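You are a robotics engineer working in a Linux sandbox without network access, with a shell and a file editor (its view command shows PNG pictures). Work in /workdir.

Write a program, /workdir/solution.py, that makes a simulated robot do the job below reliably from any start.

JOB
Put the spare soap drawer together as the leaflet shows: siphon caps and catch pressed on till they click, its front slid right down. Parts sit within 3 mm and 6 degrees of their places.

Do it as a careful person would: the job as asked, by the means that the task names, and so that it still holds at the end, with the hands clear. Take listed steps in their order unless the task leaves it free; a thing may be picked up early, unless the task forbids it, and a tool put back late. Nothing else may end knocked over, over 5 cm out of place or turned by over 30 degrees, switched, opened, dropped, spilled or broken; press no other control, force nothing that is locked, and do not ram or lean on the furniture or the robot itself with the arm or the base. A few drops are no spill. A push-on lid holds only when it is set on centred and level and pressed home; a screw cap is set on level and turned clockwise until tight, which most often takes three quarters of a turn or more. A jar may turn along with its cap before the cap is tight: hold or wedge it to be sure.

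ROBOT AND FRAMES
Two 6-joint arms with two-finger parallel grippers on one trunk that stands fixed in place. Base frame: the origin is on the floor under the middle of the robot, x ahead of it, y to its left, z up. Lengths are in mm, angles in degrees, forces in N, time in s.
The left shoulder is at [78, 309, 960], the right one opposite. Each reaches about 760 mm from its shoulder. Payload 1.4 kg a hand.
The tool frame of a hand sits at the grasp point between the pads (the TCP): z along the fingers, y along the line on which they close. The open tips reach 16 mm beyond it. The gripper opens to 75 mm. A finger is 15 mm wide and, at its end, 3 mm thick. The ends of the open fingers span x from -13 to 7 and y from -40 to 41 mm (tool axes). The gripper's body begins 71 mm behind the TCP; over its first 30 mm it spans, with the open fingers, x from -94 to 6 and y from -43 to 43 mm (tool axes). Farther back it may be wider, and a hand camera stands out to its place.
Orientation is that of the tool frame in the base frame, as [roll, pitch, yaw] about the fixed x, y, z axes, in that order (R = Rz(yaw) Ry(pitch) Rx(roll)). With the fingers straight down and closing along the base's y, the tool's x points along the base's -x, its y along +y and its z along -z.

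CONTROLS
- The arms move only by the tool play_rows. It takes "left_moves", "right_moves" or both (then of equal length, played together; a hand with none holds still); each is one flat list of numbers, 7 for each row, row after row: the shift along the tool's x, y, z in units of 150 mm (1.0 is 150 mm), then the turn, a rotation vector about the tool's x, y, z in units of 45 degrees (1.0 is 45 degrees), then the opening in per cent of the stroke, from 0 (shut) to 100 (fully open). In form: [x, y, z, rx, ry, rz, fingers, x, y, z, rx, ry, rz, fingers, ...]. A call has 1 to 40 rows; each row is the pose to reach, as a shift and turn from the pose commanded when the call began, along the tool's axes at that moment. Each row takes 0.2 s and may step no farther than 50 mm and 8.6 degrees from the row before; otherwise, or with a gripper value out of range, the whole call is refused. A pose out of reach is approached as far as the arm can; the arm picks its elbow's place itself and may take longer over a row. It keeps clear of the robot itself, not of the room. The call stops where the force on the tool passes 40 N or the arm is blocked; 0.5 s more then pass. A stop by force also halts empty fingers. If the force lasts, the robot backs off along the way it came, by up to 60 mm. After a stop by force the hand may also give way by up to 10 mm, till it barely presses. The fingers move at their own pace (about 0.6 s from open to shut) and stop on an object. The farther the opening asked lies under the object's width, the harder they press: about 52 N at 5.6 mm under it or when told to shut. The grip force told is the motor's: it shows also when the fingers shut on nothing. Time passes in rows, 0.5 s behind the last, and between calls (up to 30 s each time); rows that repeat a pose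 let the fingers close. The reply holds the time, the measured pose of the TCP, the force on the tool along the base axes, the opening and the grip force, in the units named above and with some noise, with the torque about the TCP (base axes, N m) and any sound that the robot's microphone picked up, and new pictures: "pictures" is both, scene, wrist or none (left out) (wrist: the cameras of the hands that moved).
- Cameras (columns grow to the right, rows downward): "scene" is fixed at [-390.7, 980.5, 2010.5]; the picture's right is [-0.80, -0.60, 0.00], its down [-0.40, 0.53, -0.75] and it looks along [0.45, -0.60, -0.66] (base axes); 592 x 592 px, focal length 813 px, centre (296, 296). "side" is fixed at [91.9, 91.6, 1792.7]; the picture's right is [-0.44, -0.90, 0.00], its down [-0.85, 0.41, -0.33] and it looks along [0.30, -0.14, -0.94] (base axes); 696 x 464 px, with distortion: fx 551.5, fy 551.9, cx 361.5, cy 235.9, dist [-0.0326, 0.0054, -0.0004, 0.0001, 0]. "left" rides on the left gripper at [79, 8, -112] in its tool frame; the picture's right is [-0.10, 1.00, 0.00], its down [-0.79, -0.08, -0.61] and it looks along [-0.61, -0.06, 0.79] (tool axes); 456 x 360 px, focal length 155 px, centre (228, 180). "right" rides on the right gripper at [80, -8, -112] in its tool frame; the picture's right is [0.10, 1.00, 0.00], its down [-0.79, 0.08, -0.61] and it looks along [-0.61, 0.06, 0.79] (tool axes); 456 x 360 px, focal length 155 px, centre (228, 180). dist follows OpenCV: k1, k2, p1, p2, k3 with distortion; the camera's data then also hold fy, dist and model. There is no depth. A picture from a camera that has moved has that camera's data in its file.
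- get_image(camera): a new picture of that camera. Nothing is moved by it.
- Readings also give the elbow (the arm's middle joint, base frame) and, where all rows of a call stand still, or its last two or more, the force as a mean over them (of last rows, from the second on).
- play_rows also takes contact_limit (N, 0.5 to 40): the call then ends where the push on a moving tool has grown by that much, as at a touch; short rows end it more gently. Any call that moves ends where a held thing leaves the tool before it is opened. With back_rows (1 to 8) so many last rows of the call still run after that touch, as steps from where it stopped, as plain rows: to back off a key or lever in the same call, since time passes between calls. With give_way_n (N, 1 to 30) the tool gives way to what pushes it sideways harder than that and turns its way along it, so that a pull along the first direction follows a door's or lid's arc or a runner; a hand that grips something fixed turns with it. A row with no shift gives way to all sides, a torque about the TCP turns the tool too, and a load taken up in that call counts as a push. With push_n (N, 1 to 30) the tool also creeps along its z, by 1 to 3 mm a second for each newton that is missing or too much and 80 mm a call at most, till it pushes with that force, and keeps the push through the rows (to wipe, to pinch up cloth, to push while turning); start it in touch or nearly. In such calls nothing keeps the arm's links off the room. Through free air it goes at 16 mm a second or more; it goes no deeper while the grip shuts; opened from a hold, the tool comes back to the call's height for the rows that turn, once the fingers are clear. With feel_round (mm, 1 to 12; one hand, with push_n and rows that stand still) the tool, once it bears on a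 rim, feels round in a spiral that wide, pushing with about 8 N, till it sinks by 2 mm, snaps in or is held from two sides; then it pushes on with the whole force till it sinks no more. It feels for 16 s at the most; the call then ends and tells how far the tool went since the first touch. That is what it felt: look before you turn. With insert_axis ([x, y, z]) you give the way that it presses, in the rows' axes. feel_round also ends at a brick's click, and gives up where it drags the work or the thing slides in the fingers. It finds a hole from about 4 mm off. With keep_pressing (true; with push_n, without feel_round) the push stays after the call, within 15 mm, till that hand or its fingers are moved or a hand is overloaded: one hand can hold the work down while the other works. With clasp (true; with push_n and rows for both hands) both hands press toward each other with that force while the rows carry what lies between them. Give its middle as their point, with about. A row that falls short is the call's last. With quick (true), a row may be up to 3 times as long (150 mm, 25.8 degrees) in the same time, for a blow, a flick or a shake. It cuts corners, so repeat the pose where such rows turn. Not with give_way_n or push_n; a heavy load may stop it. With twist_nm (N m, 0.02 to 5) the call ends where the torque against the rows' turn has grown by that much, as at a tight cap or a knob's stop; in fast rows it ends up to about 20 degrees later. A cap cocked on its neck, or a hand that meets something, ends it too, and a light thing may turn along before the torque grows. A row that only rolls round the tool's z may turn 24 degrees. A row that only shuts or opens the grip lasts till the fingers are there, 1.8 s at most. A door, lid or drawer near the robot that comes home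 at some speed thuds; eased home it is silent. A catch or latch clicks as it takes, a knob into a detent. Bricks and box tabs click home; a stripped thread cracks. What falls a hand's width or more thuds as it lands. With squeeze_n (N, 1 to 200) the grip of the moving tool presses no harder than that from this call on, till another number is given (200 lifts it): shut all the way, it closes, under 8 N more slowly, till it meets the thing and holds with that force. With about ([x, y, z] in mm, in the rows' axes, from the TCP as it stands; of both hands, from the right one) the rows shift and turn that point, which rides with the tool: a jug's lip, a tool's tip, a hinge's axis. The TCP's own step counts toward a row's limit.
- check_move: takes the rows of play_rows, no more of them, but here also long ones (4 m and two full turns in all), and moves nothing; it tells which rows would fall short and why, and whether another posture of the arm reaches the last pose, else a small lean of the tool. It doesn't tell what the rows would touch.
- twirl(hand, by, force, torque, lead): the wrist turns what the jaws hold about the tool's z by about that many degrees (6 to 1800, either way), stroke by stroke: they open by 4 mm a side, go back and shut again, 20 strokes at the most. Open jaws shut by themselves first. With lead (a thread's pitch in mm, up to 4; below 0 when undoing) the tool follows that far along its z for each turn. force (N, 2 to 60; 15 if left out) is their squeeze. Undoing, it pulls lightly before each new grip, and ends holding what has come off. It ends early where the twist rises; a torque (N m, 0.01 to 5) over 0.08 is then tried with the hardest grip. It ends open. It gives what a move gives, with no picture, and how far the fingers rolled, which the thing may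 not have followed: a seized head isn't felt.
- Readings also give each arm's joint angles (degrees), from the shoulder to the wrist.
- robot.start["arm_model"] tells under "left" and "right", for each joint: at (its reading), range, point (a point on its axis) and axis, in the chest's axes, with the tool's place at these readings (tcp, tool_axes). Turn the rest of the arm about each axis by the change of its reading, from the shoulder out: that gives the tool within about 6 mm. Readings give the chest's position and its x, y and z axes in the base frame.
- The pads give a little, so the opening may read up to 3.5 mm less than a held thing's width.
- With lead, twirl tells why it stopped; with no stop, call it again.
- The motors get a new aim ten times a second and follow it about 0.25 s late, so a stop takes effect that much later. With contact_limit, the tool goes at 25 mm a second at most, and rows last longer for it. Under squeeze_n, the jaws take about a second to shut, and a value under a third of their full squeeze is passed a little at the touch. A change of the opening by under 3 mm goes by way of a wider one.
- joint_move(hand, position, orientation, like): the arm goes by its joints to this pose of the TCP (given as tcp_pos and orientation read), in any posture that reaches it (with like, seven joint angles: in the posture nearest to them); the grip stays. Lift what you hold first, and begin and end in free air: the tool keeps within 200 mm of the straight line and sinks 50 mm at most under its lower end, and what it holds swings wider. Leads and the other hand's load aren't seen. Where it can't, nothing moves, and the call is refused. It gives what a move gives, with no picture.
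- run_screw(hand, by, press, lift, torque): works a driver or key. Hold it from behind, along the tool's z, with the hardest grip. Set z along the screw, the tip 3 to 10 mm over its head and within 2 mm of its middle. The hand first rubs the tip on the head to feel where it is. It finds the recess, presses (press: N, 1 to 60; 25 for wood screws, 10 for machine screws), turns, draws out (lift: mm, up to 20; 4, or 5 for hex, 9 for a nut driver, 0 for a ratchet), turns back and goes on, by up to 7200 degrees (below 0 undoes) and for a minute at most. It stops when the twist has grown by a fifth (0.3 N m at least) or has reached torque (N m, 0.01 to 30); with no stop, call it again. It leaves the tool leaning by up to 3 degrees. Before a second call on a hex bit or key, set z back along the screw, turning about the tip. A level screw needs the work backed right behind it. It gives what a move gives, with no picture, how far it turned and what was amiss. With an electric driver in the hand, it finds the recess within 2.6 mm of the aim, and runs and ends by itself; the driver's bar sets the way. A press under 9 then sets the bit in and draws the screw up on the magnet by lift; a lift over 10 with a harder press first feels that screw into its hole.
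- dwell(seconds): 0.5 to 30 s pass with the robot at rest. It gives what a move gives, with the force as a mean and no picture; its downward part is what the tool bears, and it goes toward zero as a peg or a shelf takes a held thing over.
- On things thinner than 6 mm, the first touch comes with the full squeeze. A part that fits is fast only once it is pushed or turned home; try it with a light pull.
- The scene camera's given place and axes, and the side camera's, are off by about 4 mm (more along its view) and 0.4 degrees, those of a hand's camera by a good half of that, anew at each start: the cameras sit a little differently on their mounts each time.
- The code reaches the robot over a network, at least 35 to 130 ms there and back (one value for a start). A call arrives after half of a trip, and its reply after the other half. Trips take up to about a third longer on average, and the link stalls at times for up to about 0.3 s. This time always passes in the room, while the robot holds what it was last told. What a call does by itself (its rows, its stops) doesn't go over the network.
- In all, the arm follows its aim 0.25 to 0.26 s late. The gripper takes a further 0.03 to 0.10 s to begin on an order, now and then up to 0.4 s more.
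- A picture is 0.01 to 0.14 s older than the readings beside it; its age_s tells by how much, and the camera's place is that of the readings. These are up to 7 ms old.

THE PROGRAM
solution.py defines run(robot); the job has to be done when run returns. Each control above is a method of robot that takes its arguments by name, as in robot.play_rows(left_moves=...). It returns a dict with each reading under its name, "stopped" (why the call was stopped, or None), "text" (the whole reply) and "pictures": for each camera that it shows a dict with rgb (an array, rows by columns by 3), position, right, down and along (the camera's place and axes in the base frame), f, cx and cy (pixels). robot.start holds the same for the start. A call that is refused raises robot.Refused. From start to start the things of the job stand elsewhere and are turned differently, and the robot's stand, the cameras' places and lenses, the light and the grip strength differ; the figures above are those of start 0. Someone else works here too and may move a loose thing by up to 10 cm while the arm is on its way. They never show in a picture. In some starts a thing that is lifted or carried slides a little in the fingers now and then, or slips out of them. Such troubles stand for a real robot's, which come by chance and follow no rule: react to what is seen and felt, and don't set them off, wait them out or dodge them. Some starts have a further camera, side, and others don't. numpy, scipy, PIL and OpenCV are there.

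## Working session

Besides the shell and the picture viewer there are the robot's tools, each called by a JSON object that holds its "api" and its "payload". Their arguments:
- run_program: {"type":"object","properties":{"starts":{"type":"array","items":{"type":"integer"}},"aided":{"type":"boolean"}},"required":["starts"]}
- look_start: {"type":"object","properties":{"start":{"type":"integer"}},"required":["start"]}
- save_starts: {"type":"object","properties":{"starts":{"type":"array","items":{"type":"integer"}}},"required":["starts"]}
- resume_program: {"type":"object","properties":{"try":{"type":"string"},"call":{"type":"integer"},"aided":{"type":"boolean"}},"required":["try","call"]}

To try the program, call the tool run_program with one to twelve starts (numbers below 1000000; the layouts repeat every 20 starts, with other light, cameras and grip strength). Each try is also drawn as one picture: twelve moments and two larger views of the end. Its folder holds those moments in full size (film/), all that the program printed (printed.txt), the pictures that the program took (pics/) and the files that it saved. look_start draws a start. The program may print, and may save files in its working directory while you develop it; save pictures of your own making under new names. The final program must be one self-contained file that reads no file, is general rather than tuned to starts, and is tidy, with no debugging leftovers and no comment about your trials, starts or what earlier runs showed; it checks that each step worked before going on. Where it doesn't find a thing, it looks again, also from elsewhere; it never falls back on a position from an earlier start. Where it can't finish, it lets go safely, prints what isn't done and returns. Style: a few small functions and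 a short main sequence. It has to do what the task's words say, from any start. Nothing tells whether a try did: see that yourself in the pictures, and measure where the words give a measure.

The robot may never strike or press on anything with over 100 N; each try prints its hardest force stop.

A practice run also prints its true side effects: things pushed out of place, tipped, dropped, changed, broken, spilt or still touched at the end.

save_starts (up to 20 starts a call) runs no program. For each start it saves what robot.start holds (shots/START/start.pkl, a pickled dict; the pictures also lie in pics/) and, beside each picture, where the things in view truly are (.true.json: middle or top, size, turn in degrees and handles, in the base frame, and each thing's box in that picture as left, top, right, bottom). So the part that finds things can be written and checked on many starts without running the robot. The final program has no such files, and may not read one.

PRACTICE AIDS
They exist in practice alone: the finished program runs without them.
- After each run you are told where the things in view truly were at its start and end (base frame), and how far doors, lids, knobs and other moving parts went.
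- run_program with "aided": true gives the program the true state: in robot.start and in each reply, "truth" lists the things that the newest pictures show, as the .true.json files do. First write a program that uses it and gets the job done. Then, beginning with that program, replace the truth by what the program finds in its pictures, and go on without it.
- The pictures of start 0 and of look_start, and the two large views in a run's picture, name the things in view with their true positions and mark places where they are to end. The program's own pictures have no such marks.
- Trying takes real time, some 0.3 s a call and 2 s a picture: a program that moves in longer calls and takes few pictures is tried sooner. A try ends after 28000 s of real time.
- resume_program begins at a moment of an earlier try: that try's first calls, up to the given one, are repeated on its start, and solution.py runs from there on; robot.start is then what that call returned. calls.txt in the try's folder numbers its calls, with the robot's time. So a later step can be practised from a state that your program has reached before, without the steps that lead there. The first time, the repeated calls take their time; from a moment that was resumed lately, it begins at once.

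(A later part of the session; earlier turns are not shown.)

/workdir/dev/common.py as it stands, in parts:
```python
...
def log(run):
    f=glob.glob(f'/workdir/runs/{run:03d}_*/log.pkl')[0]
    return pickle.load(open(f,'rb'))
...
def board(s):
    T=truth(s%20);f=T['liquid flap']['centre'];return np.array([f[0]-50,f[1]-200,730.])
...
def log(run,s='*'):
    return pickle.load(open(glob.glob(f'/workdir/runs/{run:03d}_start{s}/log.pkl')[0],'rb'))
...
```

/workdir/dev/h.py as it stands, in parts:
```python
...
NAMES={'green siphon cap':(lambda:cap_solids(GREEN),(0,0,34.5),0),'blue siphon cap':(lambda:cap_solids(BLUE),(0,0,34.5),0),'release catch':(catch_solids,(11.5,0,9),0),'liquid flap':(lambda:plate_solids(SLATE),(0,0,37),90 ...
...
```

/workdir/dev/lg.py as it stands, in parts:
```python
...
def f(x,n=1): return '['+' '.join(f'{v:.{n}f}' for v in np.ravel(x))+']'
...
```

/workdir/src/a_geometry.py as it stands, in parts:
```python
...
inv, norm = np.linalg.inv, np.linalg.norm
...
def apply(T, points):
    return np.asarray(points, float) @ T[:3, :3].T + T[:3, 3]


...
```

{"api": "run_program", "payload": {"starts": [1001,1002,1004,1005,1006,1007,1009,1011,1012,1013,1014,1015], "aided": true}}

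```text
start 1001: the program ran to its end; ended at 1443 s after 894 calls; force stops 0; side effects: none; picture: runs/015_start1001/film.png
truly, at the start (base frame, mm): softener cover middle [267.0, 222.0, 743.0], turned 70.0 degrees; liquid flap middle [435.0, 120.0, 767.0], turned -90.0 degrees; lint comb middle [435.0, 195.0, 767.0], turned -90.0 degrees; drawer front middle [385.0, -364.0, 769.0], turned -90.0 degrees; blue siphon cap middle [455.0, -280.0, 764.0], turned -90.0 degrees; green siphon cap middle [390.0, -280.0, 764.0], turned -90.0 degrees; release catch middle [344.0, -295.0, 739.0], turned 113.0 degrees; spare soap drawer middle [385.0, -72.0, 762.0], turned -90.0 degrees; dark work board middle [385.0, -80.0, 734.0], turned -90.0 degrees; drawer leaflet middle [628.0, -117.0, 853.0], turned -92.0 degrees
truly, at the end (base frame, mm): softener cover middle [424.0, -134.0, 790.0], turned -90.0 degrees; liquid flap middle [360.0, -100.0, 771.0], turned -90.0 degrees; lint comb middle [360.0, 20.0, 771.0], turned -90.0 degrees; drawer front middle [386.0, -208.0, 770.0], turned -90.0 degrees; blue siphon cap middle [423.0, -105.0, 772.0], turned -68.0 degrees; green siphon cap middle [424.0, -20.0, 772.0], turned -65.0 degrees; release catch middle [424.0, 33.0, 794.0], turned -90.0 degrees; spare soap drawer middle [387.0, -71.0, 762.0], turned -90.0 degrees; dark work board middle [385.0, -80.0, 734.0], turned -90.0 degrees

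start 1002: the program ran to its end; ended at 379 s after 189 calls; force stops 1, the hardest at 40 N; side effects: none; picture: runs/015_start1002/film.png
truly, at the start (base frame, mm): softener cover middle [262.0, 68.0, 741.0], turned 81.0 degrees; liquid flap middle [435.0, 120.0, 767.0], turned -90.0 degrees; lint comb middle [435.0, 195.0, 767.0], turned -90.0 degrees; drawer front middle [383.0, -377.0, 769.0], turned 98.0 degrees; blue siphon cap middle [455.0, -280.0, 764.0], turned -90.0 degrees; green siphon cap middle [390.0, -280.0, 764.0], turned -90.0 degrees; release catch middle [317.0, -280.0, 739.0], turned 144.0 degrees; spare soap drawer middle [385.0, -72.0, 762.0], turned -90.0 degrees; dark work board middle [385.0, -80.0, 734.0], turned -90.0 degrees; drawer leaflet middle [658.0, -27.0, 853.0], turned -88.0 degrees
truly, at the end (base frame, mm): softener cover middle [262.0, 69.0, 741.0], turned 83.0 degrees; liquid flap middle [435.0, 120.0, 767.0], turned -90.0 degrees; lint comb middle [435.0, 195.0, 767.0], turned -90.0 degrees; drawer front middle [383.0, -377.0, 769.0], turned 98.0 degrees; blue siphon cap middle [422.0, -105.0, 772.0], turned -71.0 degrees; green siphon cap middle [422.0, -20.0, 772.0], turned -9.0 degrees; release catch middle [317.0, -280.0, 739.0], turned 144.0 degrees; spare soap drawer middle [385.0, -71.0, 762.0], turned -90.0 degrees; dark work board middle [385.0, -80.0, 734.0], turned -90.0 degrees
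Stopped: no grasp brings it to its place. Not fitted: cover, comb, flap, catch, front

start 1004: the program ran to its end; ended at 396 s after 165 calls; force stops 1, the hardest at 40 N; side effects: soap tray tipped; picture: runs/015_start1004/film.png
truly, at the start (base frame, mm): softener cover middle [335.0, 277.0, 740.0], turned -64.0 degrees; liquid flap middle [385.0, 120.0, 767.0], turned -90.0 degrees; lint comb middle [385.0, 195.0, 767.0], turned -90.0 degrees; drawer front middle [335.0, -364.0, 769.0], turned -90.0 degrees; blue siphon cap middle [405.0, -280.0, 764.0], turned -90.0 degrees; green siphon cap middle [340.0, -280.0, 764.0], turned -90.0 degrees; release catch middle [295.0, -274.0, 739.0], turned 143.0 degrees; spare soap drawer middle [335.0, -72.0, 762.0], turned -90.0 degrees; dark work board middle [335.0, -80.0, 734.0], turned -90.0 degrees; drawer leaflet middle [613.0, -57.0, 853.0], turned -80.0 degrees
truly, at the end (base frame, mm): softener cover middle [335.0, 277.0, 740.0], turned -64.0 degrees; liquid flap middle [385.0, 120.0, 767.0], turned -90.0 degrees; lint comb middle [385.0, 195.0, 767.0], turned -90.0 degrees; drawer front middle [335.0, -364.0, 769.0], turned -90.0 degrees; blue siphon cap middle [400.0, -285.0, 766.0], turned -89.0 degrees; green siphon cap middle [365.0, -219.0, 778.0], turned 32.0 degrees; release catch middle [295.0, -274.0, 739.0], turned 143.0 degrees; spare soap drawer middle [419.0, -245.0, 801.0], turned 5.0 degrees; dark work board middle [335.0, -80.0, 734.0], turned -90.0 degrees
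Stopped: no grasp brings it to its place. Not fitted: green cap, blue cap, cover, comb, flap, catch, front

start 1005: the program ran to its end; ended at 971 s after 605 calls; force stops 0; side effects: none; picture: runs/015_start1005/film.png
truly, at the start (base frame, mm): softener cover middle [504.0, 384.0, 734.0], turned 163.0 degrees; liquid flap middle [485.0, 220.0, 767.0], turned -90.0 degrees; lint comb middle [485.0, 295.0, 767.0], turned -90.0 degrees; drawer front middle [435.0, -264.0, 769.0], turned -90.0 degrees; blue siphon cap middle [488.0, -200.0, 764.0], turned -48.0 degrees; green siphon cap middle [440.0, -180.0, 764.0], turned -90.0 degrees; release catch middle [365.0, -187.0, 739.0], turned -90.0 degrees
truly, at the end (base frame, mm): softener cover middle [474.0, -35.0, 790.0], turned -90.0 degrees; liquid flap middle [410.0, -1.0, 771.0], turned -90.0 degrees; lint comb middle [410.0, 119.0, 771.0], turned -90.0 degrees; drawer front middle [437.0, -108.0, 770.0], turned -90.0 degrees; blue siphon cap middle [473.0, -5.0, 772.0], turned -39.0 degrees; green siphon cap middle [473.0, 80.0, 772.0], turned -61.0 degrees; release catch middle [473.0, 132.0, 794.0], turned -91.0 degrees

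start 1006: the program ran to its end; ended at 956 s after 575 calls; force stops 0; side effects: none; picture: runs/015_start1006/film.png
truly, at the start (base frame, mm): softener cover middle [360.0, 225.0, 749.0], turned -23.0 degrees; liquid flap middle [485.0, 220.0, 767.0], turned -90.0 degrees; lint comb middle [485.0, 295.0, 767.0], turned -90.0 degrees; drawer front middle [435.0, -264.0, 769.0], turned -90.0 degrees; blue siphon cap middle [505.0, -180.0, 764.0], turned -90.0 degrees; green siphon cap middle [440.0, -180.0, 764.0], turned -90.0 degrees; release catch middle [365.0, -186.0, 739.0], turned -90.0 degrees
truly, at the end (base frame, mm): softener cover middle [473.0, -35.0, 790.0], turned -90.0 degrees; liquid flap middle [410.0, -1.0, 771.0], turned -90.0 degrees; lint comb middle [410.0, 119.0, 771.0], turned -90.0 degrees; drawer front middle [436.0, -108.0, 770.0], turned -90.0 degrees; blue siphon cap middle [473.0, -5.0, 772.0], turned -84.0 degrees; green siphon cap middle [473.0, 80.0, 772.0], turned -79.0 degrees; release catch middle [473.0, 133.0, 794.0], turned -91.0 degrees

start 1007: the program ran to its end; ended at 802 s after 440 calls; force stops 0; side effects: none; picture: runs/015_start1007/film.png
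truly, at the start (base frame, mm): softener cover middle [468.0, 407.0, 741.0], turned 165.0 degrees; liquid flap middle [435.0, 270.0, 767.0], turned -90.0 degrees; lint comb middle [435.0, 345.0, 767.0], turned -90.0 degrees; drawer front middle [391.0, -230.0, 769.0], turned -147.0 degrees; blue siphon cap middle [455.0, -130.0, 764.0], turned -90.0 degrees; green siphon cap middle [390.0, -130.0, 764.0], turned -90.0 degrees; release catch middle [315.0, -137.0, 739.0], turned -90.0 degrees; spare soap drawer middle [385.0, 78.0, 762.0], turned -90.0 degrees; dark work board middle [385.0, 70.0, 734.0], turned -90.0 degrees; drawer leaflet middle [661.0, 62.0, 853.0], turned -85.0 degrees
truly, at the end (base frame, mm): softener cover middle [422.0, 15.0, 790.0], turned -91.0 degrees; liquid flap middle [435.0, 270.0, 767.0], turned -90.0 degrees; lint comb middle [436.0, 381.0, 737.0], turned 90.0 degrees; drawer front middle [392.0, -230.0, 769.0], turned -147.0 degrees; blue siphon cap middle [422.0, 45.0, 772.0], turned -62.0 degrees; green siphon cap middle [423.0, 130.0, 772.0], turned -71.0 degrees; release catch middle [315.0, -136.0, 739.0], turned -90.0 degrees; spare soap drawer middle [386.0, 78.0, 762.0], turned -90.0 degrees; dark work board middle [385.0, 70.0, 734.0], turned -90.0 degrees
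Stopped: no grasp brings it to its place. Not fitted: comb, flap, catch, front

start 1009: the program ran to its end; ended at 777 s after 456 calls; force stops 0; side effects: none; picture: runs/015_start1009/film.png
truly, at the start (base frame, mm): softener cover middle [352.0, 304.0, 742.0], turned 100.0 degrees; liquid flap middle [435.0, 170.0, 767.0], turned -90.0 degrees; lint comb middle [435.0, 245.0, 767.0], turned -90.0 degrees; drawer front middle [385.0, -314.0, 769.0], turned -90.0 degrees; blue siphon cap middle [455.0, -230.0, 764.0], turned -90.0 degrees; green siphon cap middle [390.0, -230.0, 764.0], turned -90.0 degrees; release catch middle [308.0, -252.0, 739.0], turned -107.0 degrees; spare soap drawer middle [385.0, -22.0, 762.0], turned -90.0 degrees; dark work board middle [385.0, -30.0, 734.0], turned -90.0 degrees; drawer leaflet middle [626.0, -58.0, 853.0], turned -90.0 degrees
truly, at the end (base frame, mm): softener cover middle [423.0, -84.0, 790.0], turned -90.0 degrees; liquid flap middle [359.0, -50.0, 771.0], turned -90.0 degrees; lint comb middle [359.0, 70.0, 771.0], turned -90.0 degrees; drawer front middle [385.0, -314.0, 769.0], turned -90.0 degrees; blue siphon cap middle [422.0, -54.0, 772.0], turned -73.0 degrees; green siphon cap middle [423.0, 31.0, 772.0], turned -56.0 degrees; release catch middle [448.0, 90.0, 782.0], turned 18.0 degrees
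Stopped: no grasp brings it to its place. Not fitted: catch, front

start 1011: the program ran to its end; ended at 916 s after 550 calls; force stops 0; side effects: none; picture: runs/015_start1011/film.png
truly, at the start (base frame, mm): softener cover middle [270.0, 316.0, 747.0], turned -74.0 degrees; liquid flap middle [385.0, 220.0, 767.0], turned -90.0 degrees; lint comb middle [385.0, 295.0, 767.0], turned -90.0 degrees; drawer front middle [342.0, -264.0, 769.0], turned 96.0 degrees; blue siphon cap middle [405.0, -180.0, 764.0], turned -90.0 degrees; green siphon cap middle [340.0, -180.0, 764.0], turned -90.0 degrees; release catch middle [278.0, -176.0, 739.0], turned 171.0 degrees; spare soap drawer middle [335.0, 28.0, 762.0], turned -90.0 degrees; dark work board middle [335.0, 20.0, 734.0], turned -90.0 degrees; drawer leaflet middle [597.0, -96.0, 853.0], turned -95.0 degrees
truly, at the end (base frame, mm): softener cover middle [373.0, -34.0, 790.0], turned -91.0 degrees; liquid flap middle [310.0, 0.0, 771.0], turned -90.0 degrees; lint comb middle [310.0, 120.0, 771.0], turned -90.0 degrees; drawer front middle [335.0, -107.0, 770.0], turned -90.0 degrees; blue siphon cap middle [373.0, -5.0, 772.0], turned -63.0 degrees; green siphon cap middle [373.0, 80.0, 772.0], turned -132.0 degrees; release catch middle [374.0, 133.0, 795.0], turned -87.0 degrees

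start 1012: the program ran to its end; ended at 1171 s after 692 calls; force stops 1, the hardest at 41 N; side effects: none; picture: runs/015_start1012/film.png
truly, at the start (base frame, mm): softener cover middle [332.0, 321.0, 741.0], turned -61.0 degrees; liquid flap middle [435.0, 170.0, 767.0], turned -90.0 degrees; lint comb middle [435.0, 245.0, 767.0], turned -90.0 degrees; drawer front middle [385.0, -314.0, 769.0], turned -90.0 degrees; blue siphon cap middle [455.0, -230.0, 764.0], turned -90.0 degrees; green siphon cap middle [390.0, -230.0, 764.0], turned -90.0 degrees; release catch middle [348.0, -237.0, 739.0], turned 121.0 degrees; spare soap drawer middle [385.0, -21.0, 762.0], turned -90.0 degrees; dark work board middle [385.0, -30.0, 734.0], turned -90.0 degrees; drawer leaflet middle [656.0, -113.0, 853.0], turned -91.0 degrees
truly, at the end (base frame, mm): softener cover middle [423.0, -84.0, 790.0], turned -90.0 degrees; liquid flap middle [360.0, -49.0, 771.0], turned -90.0 degrees; lint comb middle [360.0, 70.0, 771.0], turned -90.0 degrees; drawer front middle [386.0, -157.0, 770.0], turned -90.0 degrees; blue siphon cap middle [423.0, -54.0, 772.0], turned -78.0 degrees; green siphon cap middle [423.0, 31.0, 772.0], turned -56.0 degrees; release catch middle [423.0, 83.0, 794.0], turned -90.0 degrees

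start 1013: the program ran to its end; ended at 1250 s after 736 calls; force stops 0; side effects: none; picture: runs/015_start1013/film.png
truly, at the start (base frame, mm): softener cover middle [522.0, 287.0, 740.0], turned 122.0 degrees; liquid flap middle [485.0, 120.0, 767.0], turned -90.0 degrees; lint comb middle [485.0, 195.0, 767.0], turned -90.0 degrees; drawer front middle [435.0, -364.0, 769.0], turned -90.0 degrees; blue siphon cap middle [505.0, -280.0, 764.0], turned -90.0 degrees; green siphon cap middle [440.0, -280.0, 764.0], turned -90.0 degrees; release catch middle [389.0, -288.0, 739.0], turned 29.0 degrees
truly, at the end (base frame, mm): softener cover middle [474.0, -137.0, 790.0], turned -90.0 degrees; liquid flap middle [411.0, -102.0, 771.0], turned -90.0 degrees; lint comb middle [411.0, 18.0, 771.0], turned -90.0 degrees; drawer front middle [437.0, -209.0, 770.0], turned -90.0 degrees; blue siphon cap middle [474.0, -106.0, 772.0], turned -60.0 degrees; green siphon cap middle [474.0, -21.0, 772.0], turned -66.0 degrees; release catch middle [474.0, 31.0, 794.0], turned -91.0 degrees

start 1014: the program ran to its end; ended at 813 s after 507 calls; force stops 0; side effects: none; picture: runs/015_start1014/film.png
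truly, at the start (base frame, mm): softener cover middle [473.0, 378.0, 740.0], turned 34.0 degrees; liquid flap middle [435.0, 220.0, 767.0], turned -90.0 degrees; lint comb middle [435.0, 295.0, 767.0], turned -90.0 degrees; drawer front middle [385.0, -264.0, 769.0], turned -90.0 degrees; blue siphon cap middle [455.0, -180.0, 764.0], turned -90.0 degrees; green siphon cap middle [390.0, -180.0, 764.0], turned -90.0 degrees; release catch middle [315.0, -186.0, 739.0], turned -90.0 degrees
truly, at the end (base frame, mm): softener cover middle [423.0, -35.0, 790.0], turned -90.0 degrees; liquid flap middle [359.0, -1.0, 771.0], turned -90.0 degrees; lint comb middle [358.0, 120.0, 771.0], turned -90.0 degrees; drawer front middle [386.0, -108.0, 770.0], turned -90.0 degrees; blue siphon cap middle [422.0, -5.0, 772.0], turned -66.0 degrees; green siphon cap middle [422.0, 80.0, 772.0], turned -74.0 degrees; release catch middle [422.0, 132.0, 794.0], turned -91.0 degrees

start 1015: the program ran to its end; ended at 839 s after 518 calls; force stops 0; side effects: none; picture: runs/015_start1015/film.png
truly, at the start (base frame, mm): softener cover middle [285.0, 340.0, 751.0], turned -77.0 degrees; liquid flap middle [385.0, 270.0, 767.0], turned -90.0 degrees; lint comb middle [385.0, 345.0, 767.0], turned -90.0 degrees; drawer front middle [346.0, -240.0, 769.0], turned 84.0 degrees; blue siphon cap middle [405.0, -130.0, 764.0], turned -90.0 degrees; green siphon cap middle [359.0, -113.0, 764.0], turned 154.0 degrees; release catch middle [265.0, -137.0, 739.0], turned -90.0 degrees; spare soap drawer middle [335.0, 78.0, 762.0], turned -90.0 degrees; dark work board middle [335.0, 70.0, 734.0], turned -90.0 degrees; drawer leaflet middle [615.0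, 113.0, 853.0], turned -102.0 degrees
truly, at the end (base frame, mm): softener cover middle [372.0, 16.0, 790.0], turned -90.0 degrees; liquid flap middle [308.0, 50.0, 771.0], turned -90.0 degrees; lint comb middle [308.0, 170.0, 771.0], turned -90.0 degrees; drawer front middle [335.0, -58.0, 770.0], turned -90.0 degrees; blue siphon cap middle [372.0, 45.0, 772.0], turned -65.0 degrees; green siphon cap middle [372.0, 130.0, 772.0], turned -177.0 degrees; release catch middle [372.0, 183.0, 794.0], turned -92.0 degrees; spare soap drawer middle [335.0, 79.0, 762.0], turned -90.0 degrees; dark work board middle [335.0, 70.0, 734.0], turned -90.0 degrees
```

```bash
cd /workdir/dev; python lg.py 15 1001,1002,1004,1007,1009,1012,1011 0 | cut -c1-420 | grep -v -E '^#[0-9]+ [a-z ]+ [lr][0-9]+( STOP)?:( s[0-9]+:[-0-9.]+\*?)?$'
```

```text
== start 1001 t 1438 cpu 194
 <2 board 0.86> F10green:0.77 F11blue :0.76 F13catch:0.68 F14front:0.79 F23cover:0.91t11
#179 cover r8 STOP: g216[0.5 2.2 -2.0]
#234 cover r4: L246[1.0 0.3][0.6 -0.6 -1.4]!6 g263[-1.9 5.4 -5.5] s297:-1.8
#480 catch r7: r484:0.00 TROUBLE485 it is not where it was F498catch:0.85
#501 catch r6: g532[3.6 -4.8 4.9] s562:9.4 s581:9.3 s603:9.9 s626:9.4 g633[-0.8 -5.0 -9.1] s643:14.9 s660:13.9 s681:14.1 s702:14.0 r714:0.54 s723:14.0 s744:14.1 r756:0.50 s769:14.0 s795:14.8 s819:14.0 s836:14.3 TROUBLE839 it does not go in g846[3.0 1.6 10.6] F868catch:0.89
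#871 catch r9: g914[-0.1 1.8 3.3] s932:-3.4*
== start 1002 t 379 cpu 108
 <3 board 0.70> F11green:0.74 F12blue :0.81 F14catch:0.87 F15front:0.91 F24cover:0.92t12
#182 cover r5: TROUBLE205 stopped in row 4 (right hand): the force on the tool passed its limit at 40 N (the reading F219cover:0.60t87
== start 1004 t 396 cpu 178
 <3 board 0.88> F11green:0.81 F12blue :0.75 F14catch:0.91 F15front:0.87 F24cover:0.98t6
#27 green r3: g64[-3.7 2.8 -1.5] s104:26.4 TROUBLE141 stopped in row 2 (right hand): the force on the tool passed its limit at 40 N (the reading (out of reach144) L151[0.5 0.4][0.0 0.0 0.0]!6 L153[0.7 0.3][0.0 0.0 0.0]!6 L155[0.8 0.3][4.6 14.8 -10.4]!6 F156green:0.42 L160[0.6 0.3][0.0 0.0 0.0]!6 L162[0.8 0.3][0.0 0.0 0.0]!6 L164[0.9 0.2][0.0 0.0 0.0]!6 L169[0.6 0.4][0.0 0.0 0.0]!6 L171[0.7 0.3][0.0 0.0 0.0]!6 L173[0.
== start 1007 t 802 cpu 215
 <3 board 0.75> F11green:0.77 F12blue :0.79 F14catch:0.84 F15front:0.83 F24cover:0.88t11
#27 green l6: g58[-0.2 -2.6 -1.6] r59:0.45 s91:0.8*
#179 cover l4 STOP: TROUBLE201 stopped in row 4 (left hand): the arm was blocked (hand on something outside); the command F214cover:0.88t15
#217 cover l6 STOP: TROUBLE238 stopped in row 4 (left hand): the arm was blocked (hand on something outside); the command F251cover:0.84
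#302 cover l4: g337[2.1 -0.4 -2.2] s376:11.1 s414:1.4
#424 comb l3: r443:0.48 TROUBLE461 the fingers missed it F474comb:0.48 F483comb:0.67
== start 1009 t 777 cpu 132
 <3 board 0.77> F11green:0.80 F12blue :0.85 F14catch:0.62 F15front:0.75 F24cover:0.97t7
#414 catch r8: g443[-0.6 0.6 -8.1] g452[0.3 0.4 11.1] s499:-3.9 r504:0.36 TROUBLE506 it did not stay in its place F528catch:0.69t80
== start 1012 t 1166 cpu 201
 <3 board 0.70> F11green:0.78 F12blue :0.73 F14catch:0.68 F15front:0.67 F24cover:0.94t6
#190 cover l8: (thud216) (left the217) TROUBLE218 stopped in row 4 (left hand): the held thing left the tool; the commanded pose is now the  F229cover:0.94t6
#232 cover l10: L235[0.9 0.5][0.5 0.0 1.6]!3 r236:0.20 TROUBLE237 it is not where it was F249cover:0.93
#252 cover l8: g283[0.6 2.4 -1.6] g298[0.8 2.4 -1.3] s332:-2.4
#428 flap l4: s502:-1.2 r507:0.39 TROUBLE509 it did not stay in its place F522flap:0.79
#525 flap r4: TROUBLE549 stopped in row 4 (right hand): the force on the tool passed its limit at 41 N (the reading F561flap:0.81
== start 1011 t 910 cpu 133
 <3 board 0.83> F11green:0.75t3 F12blue :0.86 F14catch:0.76 F15front:0.86 F24cover:0.95t7
#427 catch l8: g455[-1.1 2.4 8.7] s499:-6.2
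#547 front r5: s618:-0.6 seat[-0.0 1.5 0.6]
```

```bash
cd /workdir/dev; cat > pl.py <<'E'
from h import *
from lg import f
run,s,a,b=map(int,sys.argv[1:5]);L=log(run,s);step=int(sys.argv[5]) if len(sys.argv)>5 else 1
for j in range(a,b):
    e=L[j];k=e['kind']
    if k=='play':
        if (j-a)%step==0 or j>b-4: print(j,f(e['T'][:3,3]),f(e['force'],0),f(e['lag']),e['width'],(e['stopped'] or '')[:300] and e['text'][60:330])
    elif k=='look': print(j,k,f(e['shares']),f(e['miss']),f(e['joints'],0),f(e['T'][:3,2],2))
    elif k=='refit': print(j,k,f(e['pT'][:3,3]),f(e['pT'][:3,2],2),f(e['shares'],2))
    elif k=='grip': print(j,k,f(e['slip']),f(e['wide']),f(e['shares'],2))
    elif k=='stop': print(j,k,round(e['left'],1),f(e['gap']),e['click'])
    else: print(j,k)
E
python pl.py 15 1002 185 206; python pl.py 15 1007 192 202;python pl.py 15 1012 536 550
```

```text
185 [261.1 79.9 801.7] [0 -1 1] [0.1 1.0 -0.1 0.1 0.4 -0.2] 16.7 
186 look [0.8 0.7] [0.7 1.1 -1.2 -0.5 -0.1 -0.1] [67 42 88 39 99 -11] [0.22 0.09 -0.97]
187 refit [264.1 71.6 726.2] [-0.22 -0.01 0.97] [0.93]
188 [261.6 80.2 781.6] [-0 1 0] [0.3 0.5 0.9 -0.9 0.5 0.0] 16.7 
189 [260.0 78.1 776.0] [0 0 1] [0.3 0.6 0.6 -0.4 0.6 0.1] 16.7 
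190 [259.9 78.4 773.7] [1 1 5] [0.2 1.3 0.8 -1.0 0.5 0.1] 16.7 
191 look [0.9 0.7] [1.1 0.2 -0.2 -0.0 -0.0 -0.1] [68 45 90 34 100 -11] [0.24 0.08 -0.97]
192 refit [264.0 71.8 726.0] [-0.23 -0.01 0.97] [0.93]
193 [261.4 78.0 772.9] [-1 2 9] [0.1 2.1 1.0 -1.9 -0.3 0.2] 16.6 
194 [261.1 77.8 772.5] [-2 -2 10] [-0.1 2.9 1.3 -2.8 -1.2 0.1] 16.6 
195 [261.1 77.8 772.0] [-2 2 15] [-0.2 3.9 1.4 -3.6 -1.8 0.3] 16.6 
196 [261.1 77.9 771.3] [-3 -4 17] [-0.3 4.6 1.9 -4.8 -2.3 0.4] 16.4 
197 [261.1 77.9 770.8] [-3 -1 22] [-0.4 5.5 2.1 -5.5 -2.9 0.6] 16.4 
198 [260.7 78.0 770.2] [-5 -3 24] [-0.6 6.3 2.4 -6.5 -3.5 0.7] 16.4 
199 [260.5 78.2 769.7] [-4 -4 27] [-0.7 7.1 2.8 -7.6 -3.9 0.8] 16.2 
200 [260.6 78.3 769.3] [-5 -5 29] [-0.8 7.5 3.1 -8.0 -4.3 0.9] 16.2 
201 [260.3 78.2 768.6] [-4 -3 32] [-0.9 8.3 3.4 -9.1 -4.7 1.0] 16.2 
202 [259.8 76.6 764.5] [-5 -4 34] [-1.0 8.8 3.4 -9.7 -5.0 1.0] 16.2 
203 [259.6 76.9 763.7] [-7 -6 37] [-1.1 9.4 4.1 -11.4 -5.3 1.1] 16.2 
204 [259.1 71.3 771.7] [-1 -1 1] [0.0 0.0 0.0 0.0 0.0 0.0] 16.5 0] stops so far: 1, the hardest at 40 N stopped in row 4 (right hand): the force on the tool passed its limit at 40 N (the readings are from after the stop); the commanded pose is now the measured one
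205 trouble
192 [461.3 422.1 775.4] [-0 1 16] [0.3 4.5 2.6 -5.1 -1.4 -0.0] 16.3 
193 [461.0 422.1 775.0] [-2 1 19] [0.4 5.7 2.3 -5.1 -1.9 -0.3] 16.3 
194 [461.3 421.9 774.4] [-1 2 23] [0.4 6.6 2.7 -5.7 -2.3 -0.5] 16.3 
195 [461.8 422.2 773.9] [-0 2 26] [0.6 7.3 3.3 -6.4 -2.6 -0.7] 16.3 
196 [461.9 422.2 773.7] [-2 2 27] [0.8 7.6 3.8 -6.6 -2.7 -0.8] 16.3 
197 [459.6 421.7 772.2] [-0 3 28] [0.9 8.5 3.8 -7.1 -3.0 -0.9] 16.1 
198 [458.3 421.0 768.3] [-2 2 31] [1.0 8.9 4.1 -7.8 -3.2 -1.0] 16.1 
199 [458.1 420.9 767.7] [-2 3 33] [1.2 9.6 4.6 -9.0 -3.3 -1.0] 16.1 
200 [451.5 420.9 778.0] [-0 0 3] [0.0 0.0 0.0 0.0 0.0 0.0] 16.4 0] stops so far: 1 stopped in row 4 (left hand): the arm was blocked (hand on something outside); the commanded pose is now the measured one
201 trouble
536 [357.7 -63.6 818.7] [-0 -1 10] [0.5 2.5 0.8 -2.6 -0.1 0.9] 14.4 
537 look [0.8 0.8] [1.1 -0.5 0.2 -0.0 -0.2 -0.0] [35 39 89 52 90 34] [0.07 0.01 -1.00]
538 refit [359.9 -61.9 722.2] [-0.00 -0.02 1.00] [0.70]
539 [358.5 -63.5 818.4] [0 -1 15] [0.6 3.3 1.4 -3.5 0.0 0.7] 14.3 
540 [358.4 -63.4 818.1] [1 -1 18] [0.7 4.3 1.6 -4.2 -0.0 0.6] 14.3 
541 [358.2 -63.3 817.9] [-1 -3 20] [0.8 5.4 1.8 -4.8 0.1 0.8] 14.4 
542 [358.2 -63.2 817.6] [-1 -2 23] [0.9 6.3 2.1 -5.5 0.1 0.8] 14.4 
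543 [358.4 -62.6 817.0] [0 -4 28] [0.9 7.1 2.7 -6.5 0.2 0.8] 14.4 
544 [357.5 -63.1 814.7] [-0 -4 30] [1.0 7.4 3.6 -7.7 0.4 1.1] 14.3 
545 [355.3 -64.2 812.0] [0 -4 33] [1.0 8.1 3.7 -8.7 0.6 1.4] 14.3 
546 [355.3 -64.2 811.8] [-1 -5 35] [1.1 8.7 3.6 -9.2 0.8 1.6] 14.3 
547 [355.3 -64.0 811.5] [-1 -5 37] [1.1 9.6 4.0 -10.4 1.0 1.7] 14.3 
548 [349.6 -69.1 819.3] [-1 -0 3] [0.0 0.0 0.0 0.0 0.0 0.0] 14.8 .0] stops so far: 1, the hardest at 41 N stopped in row 4 (right hand): the force on the tool passed its limit at 41 N (the readings are from after the stop); the commanded pose is now the measured one
549 trouble
```

```bash
cd /workdir/dev; python pl.py 15 1004 50 147 3 | cut -c1-150
```

```text
50 [339.6 -279.3 790.3] [2 0 -2] [-0.3 -0.6 -0.3 -0.0 -0.0 0.0] 23.3 
53 [338.6 -280.1 791.2] [-1 0 1] [0.0 0.3 -0.1 -0.2 0.1 0.2] 23.3 
56 [339.5 -279.6 791.3] [1 0 -0] [0.1 -0.4 -0.1 0.2 0.1 0.0] 23.3 
58 shut
59 [336.2 -280.0 816.8] [1 0 -1] [0.0 -0.6 -0.5 0.4 0.0 0.0] 10.6 
62 [372.2 -20.1 867.2] [-1 -1 1] [0.0 0.8 0.2 -0.3 0.2 -0.1] 10.6 
63 look [0.9 0.9] [-1.0 -0.1 -2.8 -1.0 -0.1 -0.1] [42 41 74 60 90 -1] [0.06 0.06 -1.00]
64 grip [-3.7 -0.1 2.8 0.1 -1.5 0.0] [-3.7 -0.1 2.8 0.1 -1.5 0.0] [0.59 0.73]
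65 refit [377.8 -18.5 798.3] [-0.02 -0.01 1.00] [0.73]
68 [369.9 -23.5 848.9] [-1 -2 0] [0.1 0.7 -0.3 -0.3 -0.3 0.0] 10.6 
71 [369.5 -22.5 840.3] [0 -1 0] [0.3 0.7 -0.3 0.2 -0.1 0.1] 10.5 
72 look [1.0 0.9] [-1.3 0.8 -0.2 -0.2 -0.6 -0.0] [43 43 76 57 90 -1] [0.03 0.04 -1.00]
73 grip [-0.0 -0.1 0.0 0.1 0.0 0.0] [2.4 -0.6 0.8 0.4 2.8 0.0] [0.69 0.74]
74 refit [373.8 -19.1 775.2] [-0.01 0.00 1.00] [0.74]
77 [368.6 -22.8 838.4] [-2 -2 0] [0.0 0.6 -0.5 -0.0 -0.3 0.2] 10.5 
80 [369.8 -22.0 839.0] [3 2 -0] [0.0 -0.6 -0.2 0.3 -0.1 0.1] 10.5 
83 [368.4 -23.1 836.3] [-1 -1 1] [-0.0 0.6 -0.2 -0.4 0.1 0.1] 10.5 
86 [370.6 -21.2 830.3] [2 2 5] [-0.1 0.8 0.3 -0.4 0.0 -0.0] 10.5 
89 [370.7 -21.7 829.9] [0 -0 4] [-0.2 1.9 0.6 -0.6 -0.0 -0.1] 10.5 
92 [370.8 -21.9 829.2] [0 2 9] [-0.1 2.9 1.0 -0.9 -0.1 -0.3] 10.5 
95 [370.6 -21.7 828.8] [1 0 12] [-0.1 3.5 2.0 -1.8 0.0 -0.2] 10.5 
98 [370.6 -22.0 828.1] [0 0 15] [-0.1 4.7 2.0 -1.8 -0.1 -0.1] 10.5 
101 [370.6 -21.8 827.9] [0 0 19] [-0.2 5.7 2.6 -2.4 -0.1 0.0] 10.5 
104 stop 26.4 [1.2 0.8 26.4 0.4 -0.5 0.1] False
107 [372.7 -21.8 828.0] [-2 -2 -0] [0.1 -0.5 -0.7 1.6 -0.2 0.1] 10.5 
110 [369.2 -22.4 841.1] [1 -1 -2] [-0.0 -0.4 -0.3 0.1 -0.3 0.0] 10.5 
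111 look [0.9 0.9] [-1.7 0.3 -0.6 -0.0 -0.2 0.1] [43 43 76 58 89 -1] [0.03 0.04 -1.00]
112 grip [-0.0 -0.1 -0.0 0.0 0.0 -0.0] [2.4 -0.5 0.4 0.4 2.4 0.0] [0.66 0.70]
113 refit [371.9 -18.7 775.6] [0.00 -0.00 1.00] [0.70]
116 [368.3 -23.3 839.9] [-2 -2 -1] [-0.2 0.7 -0.8 0.3 -0.3 -0.4] 10.5 
119 [370.6 -22.5 840.0] [-1 -0 0] [-0.2 0.8 -0.1 0.0 -0.1 0.1] 10.5 
122 [370.0 -22.2 834.4] [0 -0 1] [-0.2 0.9 -0.1 -0.0 -0.1 -0.3] 10.5 
125 [369.3 -23.3 829.6] [-1 0 3] [-0.2 1.4 0.2 -0.7 0.0 0.1] 10.5 
128 [369.6 -23.2 829.0] [0 0 8] [-0.1 2.0 1.0 -2.2 -0.0 -0.4] 10.5 
131 [369.8 -22.9 828.6] [1 1 12] [-0.3 2.8 1.8 -3.5 -0.2 -0.5] 10.5 
134 [369.8 -22.7 828.1] [0 0 15] [-0.3 3.9 1.8 -4.0 -0.2 -0.1] 10.5 
137 [370.2 -22.5 827.6] [0 1 18] [-0.3 5.1 1.9 -4.4 -0.3 0.0] 10.5 
140 [372.2 -21.6 796.9] [2 1 1] [0.0 0.0 0.0 0.0 0.0 0.0] 10.6 0.0] heard: snap stops so far: 1, the hardest at 40 N stopped in row 2 (right hand): th
141 trouble
143 [373.4 -20.9 876.6] [0 -2 -5] [0.0 -1.8 -1.0 2.0 -0.0 0.2] 10.6 
144 [380.6 -240.1 898.0] [2 0 -3] [0.0 0.0 0.0 0.0 0.0 0.0] 10.6 
145 [380.6 -240.1 898.0] [2 1 -3] [0.0 0.0 0.0 0.0 0.0 0.0] 10.6 
146 [384.0 -242.3 901.3] [1 1 -0] [0.1 0.5 0.0 0.4 -0.9 0.3] 23.5 
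```

View /workdir/runs/015_start1004/film.png

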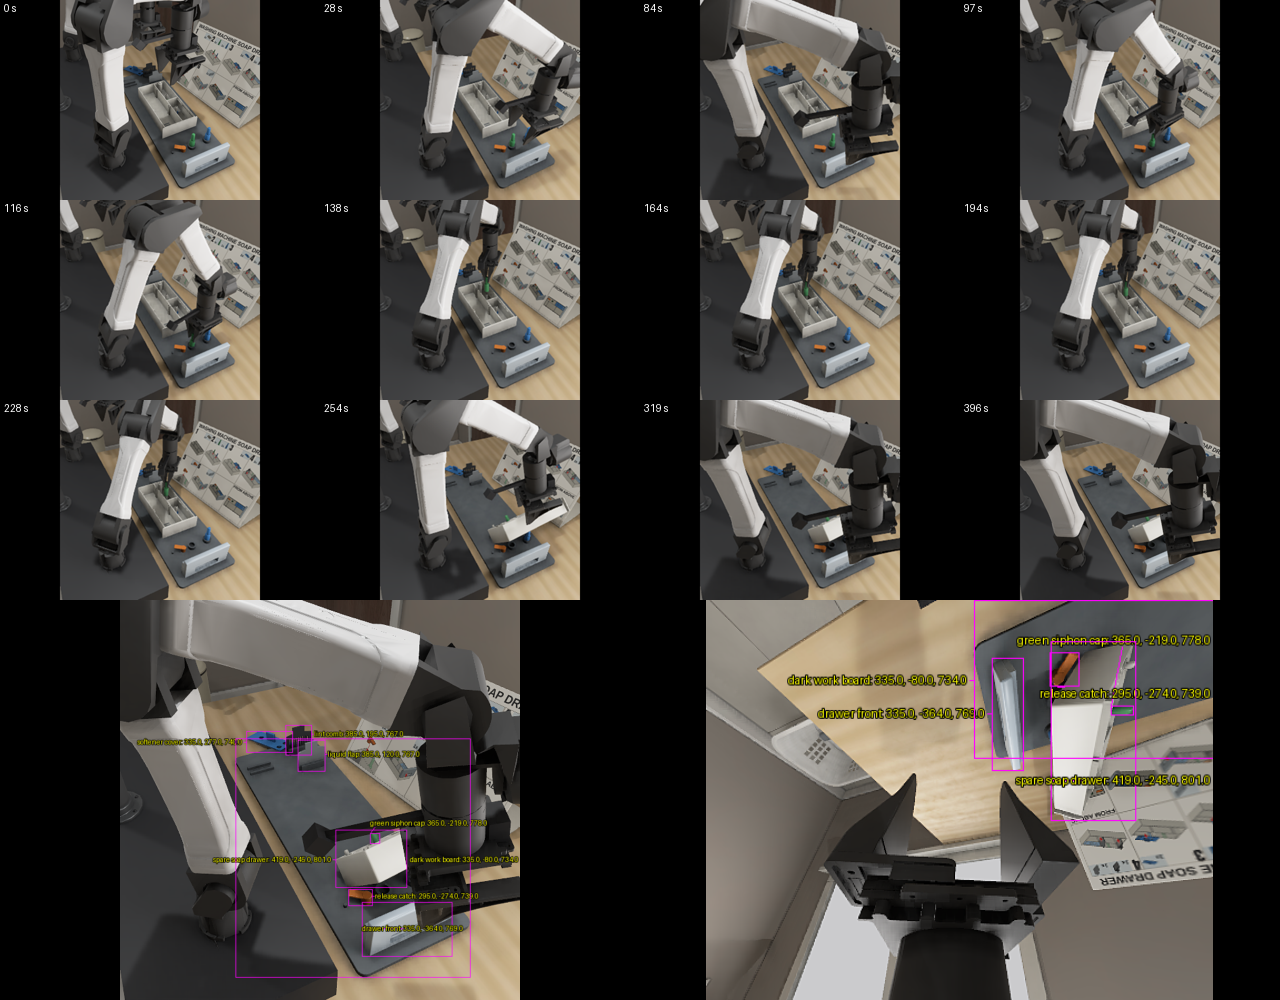

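```bash
cd /workdir/dev; cat > t52.py <<'E'
from h import *
from lg import f
import lg
TN={'green cap':'green siphon cap','blue cap':'blue siphon cap','cover':'softener cover','comb':'lint comb','flap':'liquid flap','catch':'release catch','front':'drawer front'}
def errs(run):
  for d in sorted(glob.glob(f'/workdir/runs/{run:03d}_*')):
    s=int(d.split('start')[-1]);L=log(run,s);O=board(s)
    for i,e in enumerate(L):
        if e['kind']=='refit' and e.get('truth'):
            t=[t for t in e['truth'] if t['name']==TN[e['part']]]
            if not t: continue
            t=t[0];B=e['poses'][0][1][:3,3];c=apply(e['pT'],NAMES[t['name']][1]);err=c-B-(t['centre']-O)
            ray=c-e['cam'][:3,3];ray/=norm(ray);side=e['cam'][:3,0];up=np.cross(ray,side)
            kind='held' if L[i-1]['kind']=='grip' else 'seat' if L[i+1]['kind']=='seated' else 'pick'
            yield s,i,e['part'],kind,np.array([err@ray,err@up,err@side]),np.degrees(np.arccos(min(1,e['pT'][2,2])))-t['tilt'],e['shares'][0],L[i-1],err
if __name__=='__main__':
    R=[r for run in map(int,sys.argv[1].split(',')) for r in errs(run) if r[6]>.42 and norm(r[4])<15]
    for kind in ('pick','held'):
        for p in ('cap','cover','comb','flap','catch','front'):
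            x=np.array([[*r[4],r[5]] for r in R if r[3]==kind and p in r[2]]);print(kind,p,len(x),'mean',f(x.mean(0)),'sd',f(x.std(0)),'max',f(abs(x).max(0)))
    for r in R:
        if r[3]=='held' and (abs(r[7]['slip']).max()>2 or norm(r[4])>3.5): print(r[0],r[1],r[2],'err',f(r[4]),f(r[5]),'slip',f(r[7]['slip'][[0,2,4]]),'wide',f(r[7]['wide'][[0,2,4]]),f(r[7]['shares'],2))
E
python t52.py 14,15
```

```text
pick cap 62 mean [-0.5 0.6 -0.2 0.3] sd [0.9 0.6 0.5 0.3] max [3.6 2.0 1.1 1.1]
pick cover 53 mean [0.5 -0.1 0.2 0.2] sd [1.2 0.7 1.5 0.4] max [3.9 2.6 9.3 1.5]
pick comb 28 mean [0.2 0.5 -0.5 0.0] sd [0.4 0.9 1.2 0.5] max [1.8 3.5 4.4 2.2]
pick flap 30 mean [0.5 -0.1 -0.4 0.1] sd [1.2 0.7 1.1 0.2] max [3.7 2.6 4.5 1.1]
pick catch 32 mean [0.3 0.2 0.2 0.2] sd [0.9 1.4 0.5 0.6] max [2.3 5.5 1.6 3.5]
pick front 32 mean [-1.1 0.4 0.0 0.6] sd [0.8 0.5 0.5 0.5] max [2.4 1.5 1.3 1.6]
held cap 63 mean [1.1 0.2 -0.3 -0.0] sd [1.4 0.6 0.7 0.7] max [5.5 2.2 2.3 1.7]
held cover 41 mean [0.6 -0.4 0.3 -0.1] sd [1.0 0.8 0.7 0.9] max [3.6 1.9 2.7 2.7]
held comb 30 mean [0.4 0.8 0.0 -0.1] sd [0.8 1.1 0.4 0.6] max [2.2 3.6 0.8 1.8]
held flap 28 mean [0.6 -0.0 -0.3 0.1] sd [0.9 0.7 0.4 0.3] max [3.7 1.6 1.1 0.6]
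held catch 46 mean [-1.5 -0.1 -0.3 -0.5] sd [4.1 0.8 0.9 3.2] max [8.5 2.7 2.3 8.1]
held front 28 mean [-0.8 0.6 0.3 -0.2] sd [0.9 0.8 0.5 0.8] max [2.8 2.6 1.1 2.8]
170 137 blue cap err [-0.4 0.2 0.1] [0.9] slip [1.3 -3.9 -0.6] wide [1.3 -3.9 -0.6] [0.65 0.82]
40 148 blue cap err [-1.4 0.4 0.5] [0.9] slip [1.6 -2.4 -0.4] wide [1.6 -2.4 -0.4] [0.69 0.83]
40 275 cover err [-0.5 -0.1 0.3] [-0.6] slip [6.9 6.2 -1.1] wide [6.9 6.2 -1.1] [0.30 0.75]
40 572 catch err [4.4 0.2 0.8] [0.0] slip [-3.9 2.5 0.0] wide [-3.9 2.5 0.0] [0.49 0.69]
40 688 front err [0.4 2.4 -0.5] [2.8] slip [-5.6 -2.8 -3.8] wide [-5.6 -2.8 -3.8] [0.40 0.60]
43 310 cover err [3.6 -1.8 0.1] [1.3] slip [0.8 2.6 1.6] wide [0.8 2.6 1.6] [0.53 0.74]
43 381 comb err [2.2 3.4 0.7] [-1.5] slip [-0.3 -0.0 -0.3] wide [-1.8 1.5 -3.4] [0.78 0.79]
43 392 comb err [2.2 3.6 0.6] [-1.8] slip [-0.3 -0.0 -0.2] wide [-1.1 0.7 -3.1] [0.76 0.79]
43 404 comb err [1.8 3.3 0.4] [-1.7] slip [-0.1 -0.0 -0.2] wide [-1.2 1.0 -3.1] [0.75 0.78]
56 530 catch err [1.8 0.8 0.6] [3.3] slip [-0.9 -0.6 3.4] wide [-0.9 -0.6 3.4] [0.49 0.65]
1001 217 cover err [1.2 -0.8 -0.1] [0.2] slip [0.5 2.2 -2.0] wide [0.5 2.6 -2.3] [0.79 0.79]
1001 264 cover err [1.4 0.6 0.8] [-0.1] slip [-1.9 5.4 -5.5] wide [-1.9 5.4 -5.5] [0.47 0.81]
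1001 533 catch err [-4.4 0.9 -1.8] [3.5] slip [3.6 -4.8 4.9] wide [3.6 -4.8 4.9] [0.57 0.75]
1001 549 catch err [-4.4 -0.7 -0.9] [-4.5] slip [0.3 0.1 0.2] wide [-2.6 -4.9 -12.4] [0.60 0.71]
1001 568 catch err [-4.9 -1.1 -1.0] [-4.9] slip [0.3 0.1 0.1] wide [-2.3 -3.1 -10.6] [0.64 0.75]
1001 589 catch err [-4.0 -0.1 -1.0] [-4.7] slip [-0.0 -0.1 -0.2] wide [-1.3 -3.9 -9.3] [0.58 0.68]
1001 612 catch err [-4.8 -1.6 -1.1] [-4.6] slip [0.3 0.2 0.2] wide [-2.6 -4.5 -8.2] [0.65 0.69]
1001 634 catch err [-7.6 -0.1 -1.1] [4.4] slip [-0.8 -5.0 -9.1] wide [-0.8 -5.0 -9.1] [0.56 0.68]
1001 650 catch err [-6.9 0.6 -1.1] [-3.7] slip [0.1 0.1 -0.1] wide [0.9 1.3 4.4] [0.55 0.57]
1001 672 catch err [-7.3 0.6 -1.6] [-3.7] slip [0.2 0.1 0.1] wide [3.2 1.7 10.9] [0.59 0.62]
1001 693 catch err [-7.5 1.3 -0.5] [-3.5] slip [0.1 -0.0 0.1] wide [3.3 1.6 11.1] [0.57 0.62]
1001 714 catch err [-7.8 0.7 -0.5] [-3.6] slip [0.1 -0.0 0.3] wide [3.8 0.4 8.2] [0.54 0.48]
1001 735 catch err [-8.5 -0.3 -1.0] [-3.4] slip [-0.1 -0.1 0.0] wide [4.0 1.0 11.7] [0.63 0.66]
1001 756 catch err [-8.2 0.1 -1.3] [-3.6] slip [-0.0 -0.1 0.4] wide [2.2 0.1 5.9] [0.50 0.46]
1001 781 catch err [-7.2 0.3 -1.0] [-3.7] slip [-0.0 -0.1 0.1] wide [2.4 -0.2 5.8] [0.56 0.59]
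1001 807 catch err [-8.4 -0.3 -1.1] [-3.4] slip [-0.0 -0.1 0.3] wide [2.8 1.7 7.7] [0.58 0.55]
1001 827 catch err [-7.7 0.9 -0.7] [-3.5] slip [0.1 0.1 0.2] wide [3.1 1.0 9.6] [0.53 0.55]
1001 847 catch err [-8.2 -0.6 -0.9] [6.0] slip [3.0 1.6 10.6] wide [3.0 1.6 10.6] [0.44 0.59]
1001 915 catch err [1.7 -0.5 -0.4] [3.5] slip [-0.1 1.8 3.3] wide [-0.1 1.8 3.3] [0.50 0.76]
1004 65 green cap err [5.3 2.2 -2.3] [0.5] slip [-3.7 2.8 -1.5] wide [-3.7 2.8 -1.5] [0.59 0.73]
1004 74 green cap err [4.7 1.5 -1.2] [-1.6] slip [-0.0 0.0 0.0] wide [2.4 0.8 2.8] [0.69 0.74]
1004 113 green cap err [5.5 1.5 -1.4] [-0.9] slip [-0.0 -0.0 0.0] wide [2.4 0.4 2.4] [0.66 0.70]
1006 60 green cap err [1.9 0.7 -0.2] [1.6] slip [-4.5 7.0 -7.4] wide [-4.5 7.0 -7.4] [0.46 0.77]
1006 541 catch err [-0.4 0.8 0.9] [1.6] slip [-3.7 -3.3 2.9] wide [-3.7 -3.3 2.9] [0.39 0.74]
1006 619 front err [-2.8 2.6 0.4] [-0.7] slip [0.4 0.2 0.2] wide [0.7 2.4 -0.9] [0.61 0.62]
1007 59 green cap err [-0.7 1.2 1.8] [1.5] slip [-0.2 -2.6 -1.6] wide [-0.2 -2.6 -1.6] [0.28 0.45]
1007 338 cover err [-1.0 0.2 1.2] [-0.2] slip [2.1 -0.4 -2.2] wide [2.1 -0.4 -2.2] [0.43 0.69]
1009 444 catch err [1.2 -2.7 -0.6] [8.1] slip [-0.6 0.6 -8.1] wide [-0.6 0.6 -8.1] [0.52 0.74]
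1009 453 catch err [1.5 -0.4 -0.8] [3.4] slip [0.3 0.4 11.1] wide [0.3 0.4 11.1] [0.62 0.74]
1011 456 catch err [4.0 -0.1 -1.2] [5.6] slip [-1.1 2.4 8.7] wide [-1.1 2.4 8.7] [0.45 0.71]
1012 284 cover err [0.9 -0.4 0.4] [0.4] slip [0.6 2.4 -1.6] wide [1.0 3.7 -0.7] [0.76 0.81]
1012 299 cover err [0.5 -0.1 0.3] [0.2] slip [0.8 2.4 -1.3] wide [1.2 3.7 -0.6] [0.74 0.77]
1012 599 flap err [3.7 -1.3 -0.7] [0.2] slip [-0.1 -0.2 0.1] wide [-2.0 -1.7 0.3] [0.82 0.83]
1012 612 flap err [3.4 -1.2 -1.1] [0.3] slip [-0.1 -0.2 0.1] wide [0.8 -3.7 1.6] [0.82 0.83]
1013 304 cover err [0.3 0.2 0.2] [0.5] slip [-1.7 6.5 -6.0] wide [-1.7 6.5 -6.0] [0.56 0.87]
1013 353 cover err [1.0 -0.3 0.1] [0.9] slip [3.6 5.9 -6.0] wide [3.6 5.9 -6.0] [0.31 0.86]
1013 638 catch err [0.2 1.1 2.3] [4.3] slip [-0.2 2.6 4.6] wide [-0.2 2.6 4.6] [0.58 0.75]
1014 492 catch err [0.7 0.8 0.8] [1.6] slip [0.1 -1.1 2.8] wide [0.1 -1.1 2.8] [0.46 0.59]
```

```bash
cd /workdir/dev; python vw.py 15 5 50 5 1001:533r,533,549,915r,915 1009:444r,444,453 1011:456r,456 1006:541r,541 1013:638r,638 1014:492r
```

```text
(no output)
```

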